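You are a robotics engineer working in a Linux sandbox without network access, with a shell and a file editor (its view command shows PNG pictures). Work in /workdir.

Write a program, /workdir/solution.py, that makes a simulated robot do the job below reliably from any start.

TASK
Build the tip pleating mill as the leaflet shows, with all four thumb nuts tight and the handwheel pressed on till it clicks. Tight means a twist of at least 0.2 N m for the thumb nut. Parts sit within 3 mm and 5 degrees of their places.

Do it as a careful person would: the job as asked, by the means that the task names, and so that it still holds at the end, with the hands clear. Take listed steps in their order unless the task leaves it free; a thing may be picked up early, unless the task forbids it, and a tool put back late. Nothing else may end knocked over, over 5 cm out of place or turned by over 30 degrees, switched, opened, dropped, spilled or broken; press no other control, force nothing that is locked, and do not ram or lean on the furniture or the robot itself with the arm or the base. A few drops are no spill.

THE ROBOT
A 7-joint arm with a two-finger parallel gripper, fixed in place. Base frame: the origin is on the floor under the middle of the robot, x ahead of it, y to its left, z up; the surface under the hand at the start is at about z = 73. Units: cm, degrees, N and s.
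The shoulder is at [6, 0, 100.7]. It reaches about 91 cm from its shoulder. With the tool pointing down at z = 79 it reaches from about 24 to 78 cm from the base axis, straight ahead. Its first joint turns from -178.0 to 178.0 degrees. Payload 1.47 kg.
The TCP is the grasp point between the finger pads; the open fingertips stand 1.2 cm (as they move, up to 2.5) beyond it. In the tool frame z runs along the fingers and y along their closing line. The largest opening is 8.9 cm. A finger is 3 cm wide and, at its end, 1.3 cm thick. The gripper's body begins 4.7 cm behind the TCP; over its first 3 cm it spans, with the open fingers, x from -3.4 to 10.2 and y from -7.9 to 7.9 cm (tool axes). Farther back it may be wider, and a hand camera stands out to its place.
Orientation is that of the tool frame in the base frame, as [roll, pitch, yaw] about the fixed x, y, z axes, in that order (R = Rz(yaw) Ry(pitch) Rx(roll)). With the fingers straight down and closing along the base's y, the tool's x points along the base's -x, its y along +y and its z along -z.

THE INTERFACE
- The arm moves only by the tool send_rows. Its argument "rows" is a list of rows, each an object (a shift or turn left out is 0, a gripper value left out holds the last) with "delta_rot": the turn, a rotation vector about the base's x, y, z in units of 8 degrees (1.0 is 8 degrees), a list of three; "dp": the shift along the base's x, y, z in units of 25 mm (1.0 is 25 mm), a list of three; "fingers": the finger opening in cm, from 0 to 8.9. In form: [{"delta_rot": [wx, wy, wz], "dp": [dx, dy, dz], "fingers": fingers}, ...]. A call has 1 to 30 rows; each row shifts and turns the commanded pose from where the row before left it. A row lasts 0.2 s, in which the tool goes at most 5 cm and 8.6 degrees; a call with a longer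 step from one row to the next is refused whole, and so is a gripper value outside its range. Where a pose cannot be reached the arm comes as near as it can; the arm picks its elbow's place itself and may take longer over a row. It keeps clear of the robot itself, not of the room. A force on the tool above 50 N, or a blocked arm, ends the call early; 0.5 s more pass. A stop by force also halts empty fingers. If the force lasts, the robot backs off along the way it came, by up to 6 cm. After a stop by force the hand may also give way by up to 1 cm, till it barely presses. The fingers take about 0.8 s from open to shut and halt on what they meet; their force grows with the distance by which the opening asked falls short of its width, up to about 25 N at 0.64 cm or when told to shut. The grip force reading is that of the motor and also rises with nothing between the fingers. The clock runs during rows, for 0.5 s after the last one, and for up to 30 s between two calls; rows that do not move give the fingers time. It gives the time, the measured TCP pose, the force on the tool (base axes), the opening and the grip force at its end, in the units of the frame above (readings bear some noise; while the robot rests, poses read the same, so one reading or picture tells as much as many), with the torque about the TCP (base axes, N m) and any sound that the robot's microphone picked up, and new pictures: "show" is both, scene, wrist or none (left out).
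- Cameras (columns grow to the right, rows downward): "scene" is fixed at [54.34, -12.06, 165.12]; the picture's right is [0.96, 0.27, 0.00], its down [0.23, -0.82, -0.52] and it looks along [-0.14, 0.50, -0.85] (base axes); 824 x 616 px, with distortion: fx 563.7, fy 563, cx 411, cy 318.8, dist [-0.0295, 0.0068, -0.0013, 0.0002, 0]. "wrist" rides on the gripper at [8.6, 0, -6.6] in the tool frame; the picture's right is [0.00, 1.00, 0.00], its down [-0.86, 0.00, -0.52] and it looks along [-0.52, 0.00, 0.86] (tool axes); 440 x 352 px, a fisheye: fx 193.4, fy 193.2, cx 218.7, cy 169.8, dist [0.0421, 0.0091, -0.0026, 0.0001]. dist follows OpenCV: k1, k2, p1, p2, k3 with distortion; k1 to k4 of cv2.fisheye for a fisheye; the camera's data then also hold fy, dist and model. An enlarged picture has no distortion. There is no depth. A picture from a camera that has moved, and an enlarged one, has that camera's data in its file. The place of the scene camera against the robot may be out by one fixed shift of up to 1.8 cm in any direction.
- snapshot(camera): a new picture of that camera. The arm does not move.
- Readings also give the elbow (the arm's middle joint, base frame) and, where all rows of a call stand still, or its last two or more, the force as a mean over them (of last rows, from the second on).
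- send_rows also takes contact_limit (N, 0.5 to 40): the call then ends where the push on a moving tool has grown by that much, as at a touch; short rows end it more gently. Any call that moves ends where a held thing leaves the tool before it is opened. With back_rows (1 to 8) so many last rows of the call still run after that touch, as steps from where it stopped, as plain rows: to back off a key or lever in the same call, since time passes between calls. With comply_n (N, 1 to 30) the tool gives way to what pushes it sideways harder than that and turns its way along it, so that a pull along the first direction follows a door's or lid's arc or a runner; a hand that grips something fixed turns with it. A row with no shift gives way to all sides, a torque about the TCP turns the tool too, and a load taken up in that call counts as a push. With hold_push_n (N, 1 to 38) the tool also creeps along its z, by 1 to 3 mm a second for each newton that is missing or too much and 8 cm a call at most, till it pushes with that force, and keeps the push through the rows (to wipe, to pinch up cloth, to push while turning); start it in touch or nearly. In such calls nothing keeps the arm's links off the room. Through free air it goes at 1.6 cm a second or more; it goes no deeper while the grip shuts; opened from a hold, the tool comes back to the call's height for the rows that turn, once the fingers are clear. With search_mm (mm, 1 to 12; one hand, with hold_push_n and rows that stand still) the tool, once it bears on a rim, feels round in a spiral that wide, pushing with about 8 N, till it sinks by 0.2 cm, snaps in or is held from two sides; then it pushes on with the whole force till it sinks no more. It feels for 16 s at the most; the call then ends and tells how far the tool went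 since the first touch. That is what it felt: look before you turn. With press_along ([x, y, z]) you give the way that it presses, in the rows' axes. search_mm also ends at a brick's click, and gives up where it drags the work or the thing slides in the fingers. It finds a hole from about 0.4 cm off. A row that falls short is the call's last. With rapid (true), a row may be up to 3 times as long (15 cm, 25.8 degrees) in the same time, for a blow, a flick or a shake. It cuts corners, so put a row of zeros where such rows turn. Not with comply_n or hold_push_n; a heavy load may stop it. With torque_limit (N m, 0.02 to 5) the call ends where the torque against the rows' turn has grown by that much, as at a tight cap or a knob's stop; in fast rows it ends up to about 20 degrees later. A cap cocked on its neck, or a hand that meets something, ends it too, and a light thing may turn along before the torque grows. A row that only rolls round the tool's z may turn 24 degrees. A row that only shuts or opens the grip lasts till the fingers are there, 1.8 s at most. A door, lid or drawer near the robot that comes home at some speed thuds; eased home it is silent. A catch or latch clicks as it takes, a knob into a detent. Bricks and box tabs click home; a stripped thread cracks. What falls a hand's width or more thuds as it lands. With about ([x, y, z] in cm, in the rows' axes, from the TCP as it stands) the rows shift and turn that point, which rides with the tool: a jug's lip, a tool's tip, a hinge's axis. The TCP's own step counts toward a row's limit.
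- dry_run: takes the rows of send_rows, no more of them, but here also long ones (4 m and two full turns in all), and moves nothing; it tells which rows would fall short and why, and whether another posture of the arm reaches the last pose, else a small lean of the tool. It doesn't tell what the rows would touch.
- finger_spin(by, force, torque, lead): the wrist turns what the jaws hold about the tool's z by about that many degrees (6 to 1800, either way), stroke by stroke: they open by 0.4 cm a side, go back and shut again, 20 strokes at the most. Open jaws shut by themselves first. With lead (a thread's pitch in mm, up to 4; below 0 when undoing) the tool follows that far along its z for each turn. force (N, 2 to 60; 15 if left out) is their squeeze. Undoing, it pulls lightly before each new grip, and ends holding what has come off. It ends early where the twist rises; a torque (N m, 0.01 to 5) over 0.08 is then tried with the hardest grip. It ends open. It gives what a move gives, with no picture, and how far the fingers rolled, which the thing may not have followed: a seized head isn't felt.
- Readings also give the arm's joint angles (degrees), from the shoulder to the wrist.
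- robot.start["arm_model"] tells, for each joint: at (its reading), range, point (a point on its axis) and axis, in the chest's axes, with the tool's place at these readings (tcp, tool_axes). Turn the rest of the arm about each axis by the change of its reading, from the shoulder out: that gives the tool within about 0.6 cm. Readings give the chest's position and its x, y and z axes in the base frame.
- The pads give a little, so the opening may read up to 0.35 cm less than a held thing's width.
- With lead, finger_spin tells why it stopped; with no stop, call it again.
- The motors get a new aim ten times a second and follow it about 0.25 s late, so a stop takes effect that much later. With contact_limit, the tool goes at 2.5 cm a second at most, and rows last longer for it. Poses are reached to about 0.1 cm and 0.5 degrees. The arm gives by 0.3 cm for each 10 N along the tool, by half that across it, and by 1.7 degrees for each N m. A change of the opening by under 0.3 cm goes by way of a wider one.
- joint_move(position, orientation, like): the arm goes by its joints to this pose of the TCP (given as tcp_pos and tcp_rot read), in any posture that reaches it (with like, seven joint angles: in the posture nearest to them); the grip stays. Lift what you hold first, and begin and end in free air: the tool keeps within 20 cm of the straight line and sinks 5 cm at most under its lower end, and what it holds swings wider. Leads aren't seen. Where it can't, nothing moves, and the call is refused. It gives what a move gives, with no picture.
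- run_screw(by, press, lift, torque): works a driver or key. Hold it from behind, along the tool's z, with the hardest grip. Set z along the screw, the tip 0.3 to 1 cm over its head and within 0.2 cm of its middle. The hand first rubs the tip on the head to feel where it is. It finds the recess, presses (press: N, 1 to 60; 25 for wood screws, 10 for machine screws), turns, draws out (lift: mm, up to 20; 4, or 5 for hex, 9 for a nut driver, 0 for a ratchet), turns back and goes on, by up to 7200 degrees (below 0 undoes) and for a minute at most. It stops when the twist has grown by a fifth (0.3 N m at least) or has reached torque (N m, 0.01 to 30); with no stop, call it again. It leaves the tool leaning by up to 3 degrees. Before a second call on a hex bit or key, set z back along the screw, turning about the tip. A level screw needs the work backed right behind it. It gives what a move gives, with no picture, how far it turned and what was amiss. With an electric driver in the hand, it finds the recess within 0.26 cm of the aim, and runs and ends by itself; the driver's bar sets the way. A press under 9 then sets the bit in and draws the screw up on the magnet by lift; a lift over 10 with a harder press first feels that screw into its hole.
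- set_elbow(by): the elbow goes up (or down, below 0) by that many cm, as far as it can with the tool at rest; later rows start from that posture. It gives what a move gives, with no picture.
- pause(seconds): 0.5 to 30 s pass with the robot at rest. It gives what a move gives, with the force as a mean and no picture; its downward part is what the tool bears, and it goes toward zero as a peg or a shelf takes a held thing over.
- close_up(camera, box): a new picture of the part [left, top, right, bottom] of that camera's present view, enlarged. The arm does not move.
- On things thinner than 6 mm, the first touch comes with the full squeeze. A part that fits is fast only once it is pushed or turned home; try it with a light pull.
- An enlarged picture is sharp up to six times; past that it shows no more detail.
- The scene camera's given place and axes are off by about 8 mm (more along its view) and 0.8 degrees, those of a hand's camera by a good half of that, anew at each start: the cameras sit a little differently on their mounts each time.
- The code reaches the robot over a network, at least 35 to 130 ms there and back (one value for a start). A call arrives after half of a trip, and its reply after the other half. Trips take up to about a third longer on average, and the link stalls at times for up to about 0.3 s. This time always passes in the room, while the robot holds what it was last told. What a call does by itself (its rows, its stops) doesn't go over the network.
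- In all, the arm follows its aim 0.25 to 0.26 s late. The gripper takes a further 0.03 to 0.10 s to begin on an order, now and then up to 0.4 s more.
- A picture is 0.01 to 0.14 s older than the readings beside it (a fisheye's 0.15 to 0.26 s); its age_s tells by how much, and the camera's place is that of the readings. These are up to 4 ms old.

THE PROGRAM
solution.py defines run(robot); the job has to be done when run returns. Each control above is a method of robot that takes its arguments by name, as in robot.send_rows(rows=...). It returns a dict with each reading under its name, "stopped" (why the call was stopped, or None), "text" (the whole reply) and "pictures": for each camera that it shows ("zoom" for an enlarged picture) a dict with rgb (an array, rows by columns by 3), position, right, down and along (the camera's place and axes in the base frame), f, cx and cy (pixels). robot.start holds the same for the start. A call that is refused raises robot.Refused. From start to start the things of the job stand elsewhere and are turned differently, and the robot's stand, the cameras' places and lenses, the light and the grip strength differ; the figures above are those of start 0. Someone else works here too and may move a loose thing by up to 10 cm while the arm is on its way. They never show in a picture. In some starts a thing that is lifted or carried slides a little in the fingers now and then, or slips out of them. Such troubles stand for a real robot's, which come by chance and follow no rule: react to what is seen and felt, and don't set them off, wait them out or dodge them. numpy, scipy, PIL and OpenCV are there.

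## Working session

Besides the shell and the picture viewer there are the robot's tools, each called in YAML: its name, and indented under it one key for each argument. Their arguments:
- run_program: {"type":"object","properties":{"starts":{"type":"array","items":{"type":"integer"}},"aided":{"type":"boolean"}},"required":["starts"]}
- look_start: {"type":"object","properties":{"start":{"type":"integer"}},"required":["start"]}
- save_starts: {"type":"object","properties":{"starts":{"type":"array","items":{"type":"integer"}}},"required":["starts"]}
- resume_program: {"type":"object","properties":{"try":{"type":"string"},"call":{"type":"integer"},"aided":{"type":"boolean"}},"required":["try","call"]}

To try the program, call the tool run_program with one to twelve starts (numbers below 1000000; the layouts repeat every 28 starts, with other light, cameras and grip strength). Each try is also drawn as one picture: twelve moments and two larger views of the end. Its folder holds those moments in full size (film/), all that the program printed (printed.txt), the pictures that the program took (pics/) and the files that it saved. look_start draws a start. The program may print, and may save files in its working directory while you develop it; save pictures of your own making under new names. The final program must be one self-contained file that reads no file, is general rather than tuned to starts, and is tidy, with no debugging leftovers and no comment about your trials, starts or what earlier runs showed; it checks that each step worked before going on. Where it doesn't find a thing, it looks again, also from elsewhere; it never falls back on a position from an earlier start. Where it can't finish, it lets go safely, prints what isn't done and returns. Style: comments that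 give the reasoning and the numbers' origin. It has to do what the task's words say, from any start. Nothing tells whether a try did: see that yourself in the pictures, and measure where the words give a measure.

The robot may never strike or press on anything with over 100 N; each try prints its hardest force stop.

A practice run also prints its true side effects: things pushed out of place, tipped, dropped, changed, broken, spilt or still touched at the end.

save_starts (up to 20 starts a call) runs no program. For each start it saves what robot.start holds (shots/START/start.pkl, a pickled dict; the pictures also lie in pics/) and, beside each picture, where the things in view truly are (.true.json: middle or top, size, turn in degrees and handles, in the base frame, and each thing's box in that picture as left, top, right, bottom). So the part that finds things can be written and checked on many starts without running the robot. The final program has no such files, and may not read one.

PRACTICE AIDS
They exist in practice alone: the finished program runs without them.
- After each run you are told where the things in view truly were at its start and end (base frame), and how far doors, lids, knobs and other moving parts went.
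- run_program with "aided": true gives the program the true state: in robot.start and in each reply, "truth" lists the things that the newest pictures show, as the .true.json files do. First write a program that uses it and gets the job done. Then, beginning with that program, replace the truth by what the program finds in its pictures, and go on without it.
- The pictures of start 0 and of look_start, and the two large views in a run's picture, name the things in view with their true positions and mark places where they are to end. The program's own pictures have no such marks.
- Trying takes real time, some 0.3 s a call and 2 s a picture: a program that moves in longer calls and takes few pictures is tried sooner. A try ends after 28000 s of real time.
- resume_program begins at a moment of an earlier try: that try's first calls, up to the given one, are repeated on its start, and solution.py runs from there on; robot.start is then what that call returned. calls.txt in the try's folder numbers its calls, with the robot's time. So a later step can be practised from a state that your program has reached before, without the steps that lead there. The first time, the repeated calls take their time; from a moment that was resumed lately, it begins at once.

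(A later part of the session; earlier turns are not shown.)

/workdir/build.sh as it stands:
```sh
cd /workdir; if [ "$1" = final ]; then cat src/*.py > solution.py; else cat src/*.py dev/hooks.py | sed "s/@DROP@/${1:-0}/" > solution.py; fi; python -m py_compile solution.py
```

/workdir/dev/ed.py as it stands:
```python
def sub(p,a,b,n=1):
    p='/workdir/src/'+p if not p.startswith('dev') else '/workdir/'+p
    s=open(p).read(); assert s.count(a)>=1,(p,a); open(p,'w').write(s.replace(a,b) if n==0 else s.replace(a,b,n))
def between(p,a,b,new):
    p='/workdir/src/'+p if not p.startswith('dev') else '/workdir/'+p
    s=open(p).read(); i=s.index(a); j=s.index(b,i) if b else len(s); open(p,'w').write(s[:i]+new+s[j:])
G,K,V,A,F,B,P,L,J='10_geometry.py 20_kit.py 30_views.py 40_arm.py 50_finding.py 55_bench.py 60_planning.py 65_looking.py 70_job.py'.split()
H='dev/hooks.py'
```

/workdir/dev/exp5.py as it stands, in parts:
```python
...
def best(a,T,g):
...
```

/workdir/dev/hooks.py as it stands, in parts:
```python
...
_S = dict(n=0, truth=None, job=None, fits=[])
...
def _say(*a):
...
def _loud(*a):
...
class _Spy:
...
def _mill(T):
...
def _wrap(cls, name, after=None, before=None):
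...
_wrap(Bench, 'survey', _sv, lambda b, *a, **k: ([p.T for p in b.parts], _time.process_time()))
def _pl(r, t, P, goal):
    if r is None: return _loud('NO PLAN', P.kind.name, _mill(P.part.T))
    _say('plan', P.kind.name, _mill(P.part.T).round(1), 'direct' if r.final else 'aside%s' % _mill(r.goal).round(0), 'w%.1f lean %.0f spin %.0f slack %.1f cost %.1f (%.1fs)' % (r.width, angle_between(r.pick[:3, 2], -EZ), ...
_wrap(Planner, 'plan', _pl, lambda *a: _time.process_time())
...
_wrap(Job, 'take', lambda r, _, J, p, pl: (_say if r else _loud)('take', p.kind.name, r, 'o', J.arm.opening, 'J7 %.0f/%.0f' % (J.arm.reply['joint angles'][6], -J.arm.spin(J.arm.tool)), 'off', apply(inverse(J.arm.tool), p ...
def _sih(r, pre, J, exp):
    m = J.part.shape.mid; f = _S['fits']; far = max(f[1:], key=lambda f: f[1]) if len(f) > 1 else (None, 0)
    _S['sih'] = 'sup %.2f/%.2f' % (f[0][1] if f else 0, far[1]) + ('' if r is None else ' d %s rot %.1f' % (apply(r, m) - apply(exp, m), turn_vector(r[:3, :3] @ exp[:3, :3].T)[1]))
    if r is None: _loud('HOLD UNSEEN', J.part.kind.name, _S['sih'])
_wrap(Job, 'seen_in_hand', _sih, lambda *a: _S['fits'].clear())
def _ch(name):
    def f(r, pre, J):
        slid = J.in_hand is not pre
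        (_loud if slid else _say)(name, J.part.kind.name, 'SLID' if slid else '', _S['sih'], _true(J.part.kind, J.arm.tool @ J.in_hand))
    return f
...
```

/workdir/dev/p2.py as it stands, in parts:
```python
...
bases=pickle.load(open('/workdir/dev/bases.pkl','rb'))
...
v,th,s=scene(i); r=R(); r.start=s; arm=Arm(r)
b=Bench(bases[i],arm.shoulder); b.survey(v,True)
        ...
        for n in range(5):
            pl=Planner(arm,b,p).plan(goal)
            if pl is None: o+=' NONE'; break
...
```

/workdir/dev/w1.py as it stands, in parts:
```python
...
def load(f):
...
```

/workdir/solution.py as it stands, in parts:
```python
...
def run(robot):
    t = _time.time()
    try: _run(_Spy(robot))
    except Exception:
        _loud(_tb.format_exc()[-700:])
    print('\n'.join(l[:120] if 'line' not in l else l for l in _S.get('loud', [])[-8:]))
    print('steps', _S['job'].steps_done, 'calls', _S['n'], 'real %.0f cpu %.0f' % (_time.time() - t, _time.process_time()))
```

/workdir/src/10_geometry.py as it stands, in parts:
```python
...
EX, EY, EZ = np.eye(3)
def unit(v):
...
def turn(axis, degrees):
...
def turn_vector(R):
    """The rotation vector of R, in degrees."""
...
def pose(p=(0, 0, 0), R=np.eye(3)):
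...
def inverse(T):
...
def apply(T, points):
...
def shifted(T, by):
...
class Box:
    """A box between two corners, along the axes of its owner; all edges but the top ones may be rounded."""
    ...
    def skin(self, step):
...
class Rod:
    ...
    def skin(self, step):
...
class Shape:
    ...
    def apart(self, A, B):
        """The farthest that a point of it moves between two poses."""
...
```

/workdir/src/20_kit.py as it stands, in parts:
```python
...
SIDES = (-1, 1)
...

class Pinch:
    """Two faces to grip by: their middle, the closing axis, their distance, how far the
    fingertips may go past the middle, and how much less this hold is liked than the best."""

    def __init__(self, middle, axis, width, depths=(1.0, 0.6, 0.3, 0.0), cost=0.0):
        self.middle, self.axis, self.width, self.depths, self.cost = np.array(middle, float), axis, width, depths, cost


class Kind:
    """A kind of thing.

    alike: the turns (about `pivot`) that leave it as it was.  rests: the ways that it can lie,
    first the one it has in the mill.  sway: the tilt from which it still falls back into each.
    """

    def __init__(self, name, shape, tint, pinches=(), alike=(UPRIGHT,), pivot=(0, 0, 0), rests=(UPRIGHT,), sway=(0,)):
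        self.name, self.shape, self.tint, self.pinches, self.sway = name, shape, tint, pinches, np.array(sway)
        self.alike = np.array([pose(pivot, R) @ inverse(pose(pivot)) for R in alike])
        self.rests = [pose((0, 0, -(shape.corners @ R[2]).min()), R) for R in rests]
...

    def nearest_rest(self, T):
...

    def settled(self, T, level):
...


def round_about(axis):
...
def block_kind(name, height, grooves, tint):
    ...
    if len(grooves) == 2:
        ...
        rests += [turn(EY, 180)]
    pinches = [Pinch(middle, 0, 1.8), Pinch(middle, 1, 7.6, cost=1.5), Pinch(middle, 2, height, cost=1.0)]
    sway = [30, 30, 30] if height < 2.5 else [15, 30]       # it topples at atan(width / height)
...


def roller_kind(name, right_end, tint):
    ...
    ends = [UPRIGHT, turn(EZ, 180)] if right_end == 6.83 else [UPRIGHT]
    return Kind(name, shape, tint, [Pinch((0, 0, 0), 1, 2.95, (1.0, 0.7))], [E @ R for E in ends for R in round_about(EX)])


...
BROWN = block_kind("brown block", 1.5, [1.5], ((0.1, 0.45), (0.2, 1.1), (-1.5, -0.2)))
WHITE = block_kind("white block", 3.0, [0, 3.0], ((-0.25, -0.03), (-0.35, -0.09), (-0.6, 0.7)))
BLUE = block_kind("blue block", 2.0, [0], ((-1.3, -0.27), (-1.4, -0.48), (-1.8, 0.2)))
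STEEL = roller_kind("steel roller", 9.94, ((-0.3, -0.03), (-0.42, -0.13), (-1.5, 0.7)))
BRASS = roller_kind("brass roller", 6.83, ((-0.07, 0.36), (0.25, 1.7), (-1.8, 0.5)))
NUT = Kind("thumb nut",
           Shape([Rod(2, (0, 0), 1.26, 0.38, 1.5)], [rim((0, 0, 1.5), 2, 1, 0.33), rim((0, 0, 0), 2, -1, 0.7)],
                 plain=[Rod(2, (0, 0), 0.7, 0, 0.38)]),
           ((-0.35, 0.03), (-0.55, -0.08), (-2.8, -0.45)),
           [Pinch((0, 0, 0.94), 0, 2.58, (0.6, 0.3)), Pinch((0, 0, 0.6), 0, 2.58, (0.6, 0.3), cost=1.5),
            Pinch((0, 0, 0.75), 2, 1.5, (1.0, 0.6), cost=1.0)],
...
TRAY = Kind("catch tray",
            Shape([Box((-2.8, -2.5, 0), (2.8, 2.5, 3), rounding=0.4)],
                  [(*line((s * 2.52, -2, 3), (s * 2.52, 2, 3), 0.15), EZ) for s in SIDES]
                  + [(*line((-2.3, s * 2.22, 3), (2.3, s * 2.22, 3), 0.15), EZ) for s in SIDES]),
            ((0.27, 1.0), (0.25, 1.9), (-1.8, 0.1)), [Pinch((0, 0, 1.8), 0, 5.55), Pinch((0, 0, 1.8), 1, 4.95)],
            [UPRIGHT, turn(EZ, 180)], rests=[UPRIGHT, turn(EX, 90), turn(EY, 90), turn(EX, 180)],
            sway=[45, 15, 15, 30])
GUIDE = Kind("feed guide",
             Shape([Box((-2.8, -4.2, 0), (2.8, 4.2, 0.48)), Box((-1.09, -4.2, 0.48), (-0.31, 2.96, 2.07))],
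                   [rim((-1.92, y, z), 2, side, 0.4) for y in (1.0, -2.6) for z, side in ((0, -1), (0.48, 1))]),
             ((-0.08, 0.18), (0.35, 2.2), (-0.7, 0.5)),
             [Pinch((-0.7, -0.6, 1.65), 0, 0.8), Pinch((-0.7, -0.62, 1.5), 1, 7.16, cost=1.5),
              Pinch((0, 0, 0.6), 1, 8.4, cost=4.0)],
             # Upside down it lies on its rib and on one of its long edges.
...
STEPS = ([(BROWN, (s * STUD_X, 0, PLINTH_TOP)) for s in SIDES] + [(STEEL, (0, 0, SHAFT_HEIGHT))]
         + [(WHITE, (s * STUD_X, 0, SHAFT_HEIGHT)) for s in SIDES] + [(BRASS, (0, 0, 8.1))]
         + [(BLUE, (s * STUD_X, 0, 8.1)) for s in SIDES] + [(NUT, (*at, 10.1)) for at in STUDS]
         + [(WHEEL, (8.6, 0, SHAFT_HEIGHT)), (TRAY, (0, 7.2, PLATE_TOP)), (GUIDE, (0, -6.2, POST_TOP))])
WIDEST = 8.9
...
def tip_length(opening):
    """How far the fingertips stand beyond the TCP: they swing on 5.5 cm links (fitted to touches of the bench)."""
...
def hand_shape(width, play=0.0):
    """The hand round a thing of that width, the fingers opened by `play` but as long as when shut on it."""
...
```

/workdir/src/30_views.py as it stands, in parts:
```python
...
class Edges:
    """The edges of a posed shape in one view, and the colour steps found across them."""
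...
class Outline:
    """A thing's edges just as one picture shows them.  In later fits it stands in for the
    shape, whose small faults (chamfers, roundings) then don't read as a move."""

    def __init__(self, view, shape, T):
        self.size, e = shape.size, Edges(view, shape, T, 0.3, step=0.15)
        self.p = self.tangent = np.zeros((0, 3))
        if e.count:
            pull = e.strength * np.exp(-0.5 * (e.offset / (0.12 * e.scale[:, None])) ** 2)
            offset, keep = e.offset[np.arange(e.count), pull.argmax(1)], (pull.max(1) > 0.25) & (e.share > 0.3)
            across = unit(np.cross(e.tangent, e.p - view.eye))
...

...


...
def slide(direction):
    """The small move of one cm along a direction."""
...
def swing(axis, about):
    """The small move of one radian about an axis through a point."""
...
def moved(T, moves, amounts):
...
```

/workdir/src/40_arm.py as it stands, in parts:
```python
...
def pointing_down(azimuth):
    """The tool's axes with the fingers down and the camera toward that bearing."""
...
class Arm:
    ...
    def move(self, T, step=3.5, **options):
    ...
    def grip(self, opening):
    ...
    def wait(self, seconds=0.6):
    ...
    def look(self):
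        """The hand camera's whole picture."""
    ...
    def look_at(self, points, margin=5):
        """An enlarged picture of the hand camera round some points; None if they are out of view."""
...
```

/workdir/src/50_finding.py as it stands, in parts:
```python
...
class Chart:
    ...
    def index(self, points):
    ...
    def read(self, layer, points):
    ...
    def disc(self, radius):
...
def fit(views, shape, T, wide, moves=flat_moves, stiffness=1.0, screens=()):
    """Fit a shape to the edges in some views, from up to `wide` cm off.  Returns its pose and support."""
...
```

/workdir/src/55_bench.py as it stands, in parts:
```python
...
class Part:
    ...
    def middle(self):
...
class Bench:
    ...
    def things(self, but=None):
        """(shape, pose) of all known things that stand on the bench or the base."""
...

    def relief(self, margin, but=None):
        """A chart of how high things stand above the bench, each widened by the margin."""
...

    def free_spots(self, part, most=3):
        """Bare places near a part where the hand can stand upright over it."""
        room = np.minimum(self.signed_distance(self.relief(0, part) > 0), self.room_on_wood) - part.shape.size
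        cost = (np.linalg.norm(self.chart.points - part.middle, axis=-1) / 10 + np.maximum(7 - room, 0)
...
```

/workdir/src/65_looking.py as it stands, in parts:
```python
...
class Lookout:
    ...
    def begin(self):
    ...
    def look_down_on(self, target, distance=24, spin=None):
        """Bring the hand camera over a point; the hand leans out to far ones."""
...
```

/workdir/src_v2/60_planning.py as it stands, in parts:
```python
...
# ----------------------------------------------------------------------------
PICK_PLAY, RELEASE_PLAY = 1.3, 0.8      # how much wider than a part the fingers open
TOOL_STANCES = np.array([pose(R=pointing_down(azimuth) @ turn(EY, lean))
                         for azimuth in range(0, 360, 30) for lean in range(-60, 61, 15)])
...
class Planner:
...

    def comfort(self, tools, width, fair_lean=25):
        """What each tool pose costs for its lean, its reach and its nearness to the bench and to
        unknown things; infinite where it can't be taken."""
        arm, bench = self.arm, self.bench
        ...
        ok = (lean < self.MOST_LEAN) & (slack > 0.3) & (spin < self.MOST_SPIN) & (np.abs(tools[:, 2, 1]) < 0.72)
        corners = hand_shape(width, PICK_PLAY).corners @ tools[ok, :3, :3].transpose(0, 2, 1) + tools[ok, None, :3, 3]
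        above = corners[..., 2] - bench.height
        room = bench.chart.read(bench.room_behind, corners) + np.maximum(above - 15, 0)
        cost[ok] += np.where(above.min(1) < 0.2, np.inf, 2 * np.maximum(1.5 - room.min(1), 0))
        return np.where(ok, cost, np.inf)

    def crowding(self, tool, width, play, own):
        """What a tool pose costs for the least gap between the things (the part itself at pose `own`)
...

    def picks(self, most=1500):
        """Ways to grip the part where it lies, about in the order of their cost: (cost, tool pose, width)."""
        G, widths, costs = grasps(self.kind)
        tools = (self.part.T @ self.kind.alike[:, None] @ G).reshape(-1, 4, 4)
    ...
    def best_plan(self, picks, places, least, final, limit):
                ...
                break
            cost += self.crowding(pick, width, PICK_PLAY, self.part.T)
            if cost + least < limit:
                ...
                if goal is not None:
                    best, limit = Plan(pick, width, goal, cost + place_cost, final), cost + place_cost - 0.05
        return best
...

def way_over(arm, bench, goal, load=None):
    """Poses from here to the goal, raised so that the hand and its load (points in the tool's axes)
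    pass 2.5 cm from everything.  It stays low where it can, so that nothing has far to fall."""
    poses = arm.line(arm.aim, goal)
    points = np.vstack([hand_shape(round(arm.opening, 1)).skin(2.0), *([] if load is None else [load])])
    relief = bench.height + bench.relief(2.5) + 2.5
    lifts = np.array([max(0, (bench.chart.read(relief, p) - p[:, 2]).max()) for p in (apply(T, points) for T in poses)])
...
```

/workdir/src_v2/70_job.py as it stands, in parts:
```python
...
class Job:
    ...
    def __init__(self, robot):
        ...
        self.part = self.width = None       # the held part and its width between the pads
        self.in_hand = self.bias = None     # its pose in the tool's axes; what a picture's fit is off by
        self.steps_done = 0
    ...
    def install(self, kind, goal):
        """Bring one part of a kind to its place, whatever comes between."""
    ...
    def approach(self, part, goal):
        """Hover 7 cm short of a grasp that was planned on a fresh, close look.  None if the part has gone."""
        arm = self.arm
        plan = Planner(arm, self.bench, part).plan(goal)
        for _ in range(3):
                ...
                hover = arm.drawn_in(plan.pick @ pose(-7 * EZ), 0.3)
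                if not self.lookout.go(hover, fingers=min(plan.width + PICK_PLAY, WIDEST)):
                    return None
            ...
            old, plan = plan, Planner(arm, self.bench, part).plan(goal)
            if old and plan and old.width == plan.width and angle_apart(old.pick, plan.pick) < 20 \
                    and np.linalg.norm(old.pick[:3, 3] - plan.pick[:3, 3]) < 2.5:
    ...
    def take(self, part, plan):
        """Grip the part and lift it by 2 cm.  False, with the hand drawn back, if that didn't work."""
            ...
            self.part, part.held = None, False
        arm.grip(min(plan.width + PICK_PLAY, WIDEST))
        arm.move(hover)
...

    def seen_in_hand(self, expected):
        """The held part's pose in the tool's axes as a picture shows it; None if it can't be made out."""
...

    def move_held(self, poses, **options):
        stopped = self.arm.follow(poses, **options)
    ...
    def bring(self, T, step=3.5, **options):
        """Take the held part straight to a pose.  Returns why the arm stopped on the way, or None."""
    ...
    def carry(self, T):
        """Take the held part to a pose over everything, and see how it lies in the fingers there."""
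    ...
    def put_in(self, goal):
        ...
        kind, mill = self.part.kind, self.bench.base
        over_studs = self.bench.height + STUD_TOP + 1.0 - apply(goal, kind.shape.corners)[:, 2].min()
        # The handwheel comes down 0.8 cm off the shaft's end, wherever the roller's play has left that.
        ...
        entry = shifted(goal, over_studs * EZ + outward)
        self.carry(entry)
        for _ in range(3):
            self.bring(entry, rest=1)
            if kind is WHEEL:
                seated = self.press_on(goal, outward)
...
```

```bash
cd /workdir && python - <<'E'
exec(open('/workdir/dev/ed.py').read())
sub(V,'''    shape, whose small faults (chamfers, roundings) then don't read as a move."""

    def __init__(self, view, shape, T):
        self.size, e = shape.size, Edges(view, shape, T, 0.3, step=0.15)
''','''    shape, whose small faults (chamfers, roundings) then don't read as a move.

    The edges are sought round the pose `fitted`, and kept in the axes of the pose T.
    """

    def __init__(self, view, shape, fitted, T):
        self.size, e = shape.size, Edges(view, shape, fitted, 0.3, step=0.15)
''')
between(J,'    def seen_in_hand','    def move_held','''    def look_in_hand(self, model, gain):
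        """Picture the held part and fit a model to it: the view and the pose, or None if it can't be made out.
        More freedom always fits a little better, so a pose far from the expected one has to gain support."""
        arm = self.arm
        view = arm.look_at(apply(arm.tool @ self.in_hand, self.part.shape.corners), 15)
        if view is None:
            return None
        tool, expected = view.tool, view.tool @ self.in_hand
        slides, pivot = [slide(tool[:3, i]) for i in range(3)], swing(tool[:3, 1], apply(tool, (0, 0, 1.5)))
        near = fit([view], model, expected, 0.15, lambda _: slides)
        down = unit(-EZ + tool[2, 1] * tool[:3, 1])      # the way that its weight draws it between the pads
        starts = [shifted(moved(expected, [pivot], [np.radians(a)]), d * down)
                  for d in (0, 0.4, 0.8, 1.2) for a in (0, -7, 7, -15, 15)]
        starts += [shifted(expected, x * tool[:3, 0]) for x in (-0.6, 0.6)]
        far = max((fit([view], model, T, 0.25, lambda _: slides + [pivot]) for T in starts), key=lambda f: f[1])
        T, support = far if far[1] > near[1] + gain else near
        return (view, T) if support > 0.3 else None

    def note_hold(self):
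        """Keep the outline of the freshly gripped part.  One picture tells a thing's distance only
        to 0.3 cm, so a smaller difference from the planned grip is the fit's, not the part's."""
        shape = self.outline = self.part.shape
        seen = self.look_in_hand(shape, 0.1)
        if seen:
            view, T = seen
            if shape.apart(T, view.tool @ self.in_hand) > 0.45:
                self.in_hand = inverse(view.tool) @ T
            self.outline = Outline(view, shape, T, view.tool @ self.in_hand)

    def check_hold(self):
        """Look whether the part has slid in the fingers, and go on from where it is now."""
        seen = self.look_in_hand(self.outline, 0.04)
        if seen:
            view, T = seen
            was, now = (apply(U, self.part.shape.corners) for U in (view.tool @ self.in_hand, T))
            if np.linalg.norm(np.cross(now - was, unit(was - view.eye)), axis=1).max() > 0.12:
                self.in_hand = inverse(view.tool) @ T

''')
sub(J,"self.in_hand = self.bias = None     # its pose in the tool's axes; what a picture's fit is off by","self.in_hand = self.outline = None  # its pose in the tool's axes, and how it looked when it was gripped")
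sub(J,'''        self.carry(entry)
        for _ in range(3):
            self.bring(entry, rest=1)
''','''        self.carry(shifted(entry, 1.2 * EZ))
        for _ in range(3):
            self.bring(entry, 0.3, rest=1)      # slowly, as that ends more exactly
''')
sub(J,"STUD_TOP + 1.0 - apply(goal","STUD_TOP + 0.8 - apply(goal")

# finer grasps
between(K,'class Pinch:','class Kind:','''class Pinch:
    """Two faces to grip by: their middle, the closing axis, their distance, how far the fingertips may go
    past the middle, how much less this hold is liked than the best, and how far it may move off the middle."""

    def __init__(self, middle, axis, width, depths=(1.0, 0.6, 0.3, 0.0), cost=0.0, room=(0, 0, 0)):
        self.middle, self.axis, self.width = np.array(middle, float), axis, width
        self.depths, self.cost, self.room = depths, cost, np.array(room)


''')
sub(K,"    pinches = [Pinch(middle, 0, 1.8), Pinch(middle, 1, 7.6, cost=1.5), Pinch(middle, 2, height, cost=1.0)]",
"    pinches = [Pinch(middle, 0, 1.8, room=(0, 3, height / 2 - 0.75)), Pinch(middle, 1, 7.6, cost=1.5),\n               Pinch(middle, 2, height, cost=1.0, room=(0, 3, 0))]")
sub(K,"    return Kind(name, shape, tint, [Pinch((0, 0, 0), 1, 2.95, (1.0, 0.7))], [E @ R for E in ends for R in round_about(EX)])",
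"    return Kind(name, shape, tint, [Pinch((0, 0, 0), 1, 2.95, (1.0, 0.7), room=(1.5, 0, 0))],\n                [E @ R for E in ends for R in round_about(EX)])")
sub(K,"((0.27, 1.0), (0.25, 1.9), (-1.8, 0.1)), [Pinch((0, 0, 1.8), 0, 5.55), Pinch((0, 0, 1.8), 1, 4.95)],",
"((0.27, 1.0), (0.25, 1.9), (-1.8, 0.1)),\n            [Pinch((0, 0, 1.8), 0, 5.6, room=(0, 1.3, 0.7)), Pinch((0, 0, 1.8), 1, 5.0, room=(1.5, 0, 0.7))],")
sub(K,"[Pinch((-0.7, -0.6, 1.65), 0, 0.8), Pinch((-0.7, -0.62, 1.5), 1, 7.16, cost=1.5),\n              Pinch((0, 0, 0.6), 1, 8.4, cost=4.0)],",
"[Pinch((-0.7, -0.6, 1.65), 0, 0.8, room=(0, 2.5, 0)), Pinch((-0.7, -0.62, 1.5), 1, 7.16, cost=1.5),\n              Pinch((0, 0, 0.6), 1, 8.4, cost=4.0), Pinch((0, 0, 0.3), 0, 5.6, cost=5.0, room=(0, 2.5, 0))],")
between(P,'PICK_PLAY, RELEASE_PLAY','    def comfort','''RELEASE_PLAY = 0.8          # how much wider than a part the fingers open to let go


@functools.lru_cache(None)
def grasps(kind, fine):
    """The grasps of a kind of part: the tool's poses in the part's axes, the widths and the costs.

    The hand may lean about the closing line and hold the part off the pads' middle; that lets
    a leaning hand pinch a low part with the corners of its pads.  The fine set also has
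    shallower holds, and holds away from the part's middle.
    """
    out = []
    for pinch in kind.pinches:
        offsets = itertools.product(*[np.linspace(-r, r, 1 + 2 * int(np.ceil(r / 1.5))) for r in pinch.room * fine])
        depths = pinch.depths + (pinch.depths[-1] - 0.3,) * fine
        for offset, side, lean in itertools.product(offsets, SIDES, np.arange(0, 360, 7.5 if fine else 15)):
            y = side * np.eye(3)[pinch.axis]
            z = turn(y, lean) @ np.eye(3)[pinch.axis - 1]
            x = np.cross(y, z)
            for aside, depth in itertools.product((0, -0.45, 0.45, -0.9, 0.9), depths):
                tcp = pinch.middle + offset - aside * x + (depth - tip_length(pinch.width)) * z
                out.append((pose(tcp, np.column_stack([x, y, z])), pinch.width,
                            pinch.cost + np.abs(offset).sum() + abs(aside) + 1.5 * (depths[0] - depth)))
    return [np.array(column) for column in zip(*out)]


class Plan:
    """Grip a part with the tool at `pick`, from that opening; let go of it when it has the pose `goal`."""

    def __init__(self, pick, width, opening, goal, cost, final):
        self.pick, self.width, self.opening = pick, width, min(opening, WIDEST)
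        self.goal, self.cost, self.final = goal, cost, final


class Planner:
    """Plans for one part among the things as they are known now.  A fine planner is for
    awkward places: it tries more grasps, with the fingers opened less."""
    MOST_LEAN = 62          # beyond this the hand's body meets the bench, and the reach grows no more
    MOST_SPIN = 160         # the last joint ends at 175 degrees

    def __init__(self, arm, bench, part, fine):
        self.arm, self.bench, self.part, self.kind, self.fine = arm, bench, part, part.kind, fine
        self.play = 0.7 if fine else 1.3
        self.cloud = np.vstack([apply(T, shape.skin(0.3)) for shape, T in bench.things(part)])
        self.cloud = self.cloud[self.cloud[:, 2] > bench.height + 0.1].astype(np.float32)
        self.floor = np.maximum(cv2.erode(bench.relief(part), np.ones((3, 3))), 0.2)
        self.stances = np.array([pose(R=pointing_down(azimuth) @ turn(EY, lean)) for azimuth in range(0, 360, 30)
                                 for lean in np.linspace(-60, 60, 17 if fine else 9)])

''')
sub(P,'''        """What each tool pose costs for its lean, its reach and its nearness to the bench and to
        unknown things; infinite where it can't be taken."""''','''        """What each tool pose costs for its lean, its reach and its nearness to unknown things;
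        infinite where it can't be taken, or has a corner of the hand in the bench or a thing."""''')
sub(P,"hand_shape(width, PICK_PLAY)","hand_shape(width, self.play)",0)
sub(P,'''        cost[ok] += np.where(above.min(1) < 0.2, np.inf, 2 * np.maximum(1.5 - room.min(1), 0))
''','''        sunk = (above < bench.chart.read(self.floor, corners)).any(1)
        cost[ok] += np.where(sunk, np.inf, 2 * np.maximum(1.5 - room.min(1), 0))
''')
sub(P,"grasps(self.kind)","grasps(self.kind, self.fine)")
sub(P,"def picks(self, most=1500)","def picks(self, most=3000)")
sub(P,"self.crowding(pick, width, PICK_PLAY, self.part.T)","self.crowding(pick, width, self.play, self.part.T)")
sub(P,"best, limit = Plan(pick, width, goal, cost + place_cost, final), cost + place_cost - 0.05","best = Plan(pick, width, width + self.play, goal, cost + place_cost, final)\n                    limit = best.cost - 0.05")
sub(P,"TOOL_STANCES","self.stances")
sub(P,'''def way_over(''','''def plan_for(arm, bench, part, goal):
    """The best plan for a part, or None.  The fine search is slow, so it is left for hard cases."""
    plan = Planner(arm, bench, part, fine=False).plan(goal)
    if plan is None or plan.cost > 30:
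        fine = Planner(arm, bench, part, fine=True).plan(goal)
        if plan is None or fine and fine.cost < plan.cost - 5:
            return fine
    return plan


def way_over(''')
sub(P,"relief = bench.height + bench.relief(2.5) + 2.5","relief = bench.height + bench.skyline(2.5) + 2.0")
sub(P,"    pass 2.5 cm from everything.","    pass 2 cm over everything.")
between(B,'    def relief','    def free_spots','''    def relief(self, but=None):
        """A chart of how high the known things stand above the bench."""
        heights = np.zeros(self.zone.shape, np.float32)
        solids = [apply(T, corners) for shape, T in self.things(but) for corners in shape.hulls]
        for corners in sorted(solids, key=lambda c: c[:, 2].max()):
            cells = np.rint(self.chart.index(corners)).astype(np.int32)
            cv2.fillConvexPoly(heights, cv2.convexHull(cells), float(corners[:, 2].max() - self.height))
        return heights

    def skyline(self, margin):
        """The relief widened by a margin, and the unknown things: cartons of 15 cm, a leaning leaflet of 27 cm."""
        unknown = np.where(self.room_behind < 1, np.clip(15 - 2 * self.room_behind, 15, 27), 0)
        return np.maximum(cv2.dilate(self.relief(), self.chart.disc(margin)), unknown)

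''')
sub(B,"self.relief(0, part) > 0","self.relief(part) > 0")
sub(J,"Planner(arm, self.bench, part).plan(goal)","plan_for(arm, self.bench, part, goal)",0)
sub(J,"fingers=min(plan.width + PICK_PLAY, WIDEST)","fingers=plan.opening")
sub(J,"arm.grip(min(plan.width + PICK_PLAY, WIDEST))","arm.grip(plan.opening)")
sub(J,"old.width == plan.width","old.opening == plan.opening")
# hooks
between(H,'def _sih','def _ch(','''def _sih(r, pre, J, *a):
    m = J.part.shape.mid; f = _S['fits']; far = max(f[1:], key=lambda f: f[1]) if len(f) > 1 else (None, 0); exp = J.in_hand
    if r: r = inverse(r[0].tool) @ r[1]
    _S['sih'] = 'sup %.2f/%.2f' % (f[0][1] if f else 0, far[1]) + ('' if r is None else ' d %s rot %.1f' % (apply(r, m) - apply(exp, m), turn_vector(r[:3, :3] @ exp[:3, :3].T)[1]))
    if r is None: _loud('HOLD UNSEEN', J.part.kind.name, _S['sih'])
_wrap(Job, 'look_in_hand', _sih, lambda *a: _S['fits'].clear())
''')
sub(H,"_loud('NO PLAN', P.kind.name, _mill(P.part.T))","_dump('noplan', goal, P.part) or _loud('NO PLAN', P.fine, P.kind.name, _mill(P.part.T), '%.1fs' % (_time.process_time() - t))")
sub(H,"_say('plan', P.kind.name,","_say('plan', P.kind.name, 'FINE' * P.fine,")
sub(H,"def _pl(",'''def _dump(what, goal=None, part=None, **more):
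    j = _S['job']; b = j.lookout.bench; _S[what] = _S.get(what, 0) + 1
    if what == 'noplan' and _S[what] > 6: return
    d = dict(base=b.base, board=b.board, wood=np.packbits(b.wood), hidden=np.packbits(b.hidden), parts=[(p.T, p.placed, p.fell, p.set_aside, p.held) for p in b.parts], mount=j.arm.mount,
             reply={k: v for k, v in j.arm.reply.items() if k not in ('pictures', 'truth')}, goal=goal, part=b.parts.index(part) if part else None, truth=_S['truth'], **more)
    _pk.dump(d, open('%s%03d.pkl' % (what, _S['n']), 'wb'))
def _pl(''')
E
grep -n "PICK_PLAY" src/*.py; cat > dev/collect.py <<'E'

def _collect(self):
    self.lookout.begin(); b = self.bench = self.lookout.bench; arm, L = self.arm, self.lookout
    rng = np.random.default_rng(int(abs(b.base[0, 3] * 1e4)))
    stage, kinds = {0: (0, 'BROWN STEEL BROWN NUT TRAY'), 1: (2, 'STEEL WHITE NUT WHITE BRASS'), 2: (2, 'STEEL NUT BLUE WHITE GUIDE'), 3: (3, 'WHITE BRASS NUT WHITE NUT'),
                    4: (5, 'BRASS BLUE NUT BLUE GUIDE'), 5: (6, 'BLUE NUT BLUE NUT TRAY'), 6: (8, 'NUT NUT NUT GUIDE TRAY'), 7: (8, 'NUT NUT TRAY NUT GUIDE NUT')}[_which(b)]
    Job.tighten = lambda self, goal: True
    for kind, at in STEPS[:stage]:
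        self.install(kind, b.base @ pose(at)); self.steps_done += 1
    gone = []
    for name in kinds.split():
        kind = globals()[name]; goal = b.base @ pose([at for k, at in STEPS if k is kind][0])
        left = [p for p in b.parts if p.kind is kind and p.loose]
        if not left: continue
        part = min(left, key=lambda p: np.linalg.norm(p.middle - goal[:3, 3]))
        try:
            plan = self.approach(part, shifted(goal, 11 * EZ))
            if plan is None or not self.take(part, plan): continue
            T = plan.goal if plan.final else part.T
            T = shifted(T, apply(b.base, (rng.uniform(-7, 7), rng.uniform(-8, 8), 0)) - apply(T, kind.shape.mid))
            T = shifted(T, (b.height + 13.35 - apply(T, kind.shape.corners)[:, 2].min()) * EZ)
            self.carry(T); arm.grip(min(self.width + 1.5, 8.9)); arm.wait(1.5)
        except Slipped: pass
        self.part = None; b.parts.remove(part)
        self.robot.snapshot(camera='scene'); truth = _S['truth']; views = []
        for spin in (-135, -45, 45, 135)[::1 if arm.spin(arm.tool) < 0 else -1]:
            L.look_down_on(apply(b.base, 3 * EZ), 27, spin)
            views.append([_pack(v) for v in (arm.look(), arm.look_at(apply(b.base, Box((-11, -14, 0), (11, 14, 3)).corners()), 0))])
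        _dump('drop', kind=kind.name, views=views, scene_truth=truth, kinds=[p.kind.name for p in b.parts])
def _pack(v):
    return None if v is None else dict(png=cv2.imencode('.png', v.rgb)[1], given=v.given, f=v.f, c=v.c, dist=v.dist, model=v.model)
def _which(b):
    return int(np.argmin([np.linalg.norm(b.base[:2, 3] - np.array(p)) for p in @BASES@]))
Job.run = _collect
E
python - <<'E'
import pickle
B=pickle.load(open('/workdir/dev/bases.pkl','rb'))
for i in range(20): print(i,B[i][:2,3].round(1),end='; ')
E
sed -i 's/Planner(arm,b,p).plan(goal)/plan_for(arm,b,p,goal)/' dev/p1.py dev/p2.py; python dev/p1.py 1 13 | tail -16
```

```text
0 [43.8 39.5]; 1 [44.   6.8]; 2 [54.  -3.2]; 3 [36.8 39.5]; 4 [43.9 39.4]; 5 [47.4 21.8]; 6 [43.8 32.4]; 7 [40.4 28.9]; 8 [43.7 39.6]; 9 [43.9 32.4]; 10 [40.2 36.1]; 11 [47.5 21.7]; 12 [47.2 22. ]; 13 [47.4 43. ]; 14 [47.2 29.1]; 15 [51.  32.4]; 16 [43.7 39.6]; 17 [47.3 28.9]; 18 [47.2 22. ]; 19 [40.3 36. ]; 1 10s/1 bro [D r71 w1.8 l0/0 s1.6 c4] blu [D r60 w7.6 l0/0 s12.0 c4] thu [D r57 w2.6 l0/0 s15.8 c4] cat [D r39 w5.6 l0/0 s33.9 c4] fee [D r38 w0.8 l0/0 s34.4 c5]
13 14s/2 whi [A r82 w1.8 l30/30 s2.4 c8] blu [D r75 w7.6 l15/15 s2.2 c6] blu [D r75 w7.6 l15/15 s4.0 c6] thu [A r80 w2.6 l30/30 s2.1 c10]
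```

```bash
cd /workdir && sh build.sh && sed 's/@BASES@/[(43.8,39.5),(44,6.8),(54,-3.2),(36.8,39.5),(47.4,21.8),(43.8,32.4),(40.4,28.9),(47.2,29.1)]/' dev/collect.py >> solution.py && python -m py_compile solution.py && sed -i "s/_S.get('loud', \[\])\[-8:\]/_S.get('loud', [])[-4:]/" solution.py
```

```text
(no output)
```

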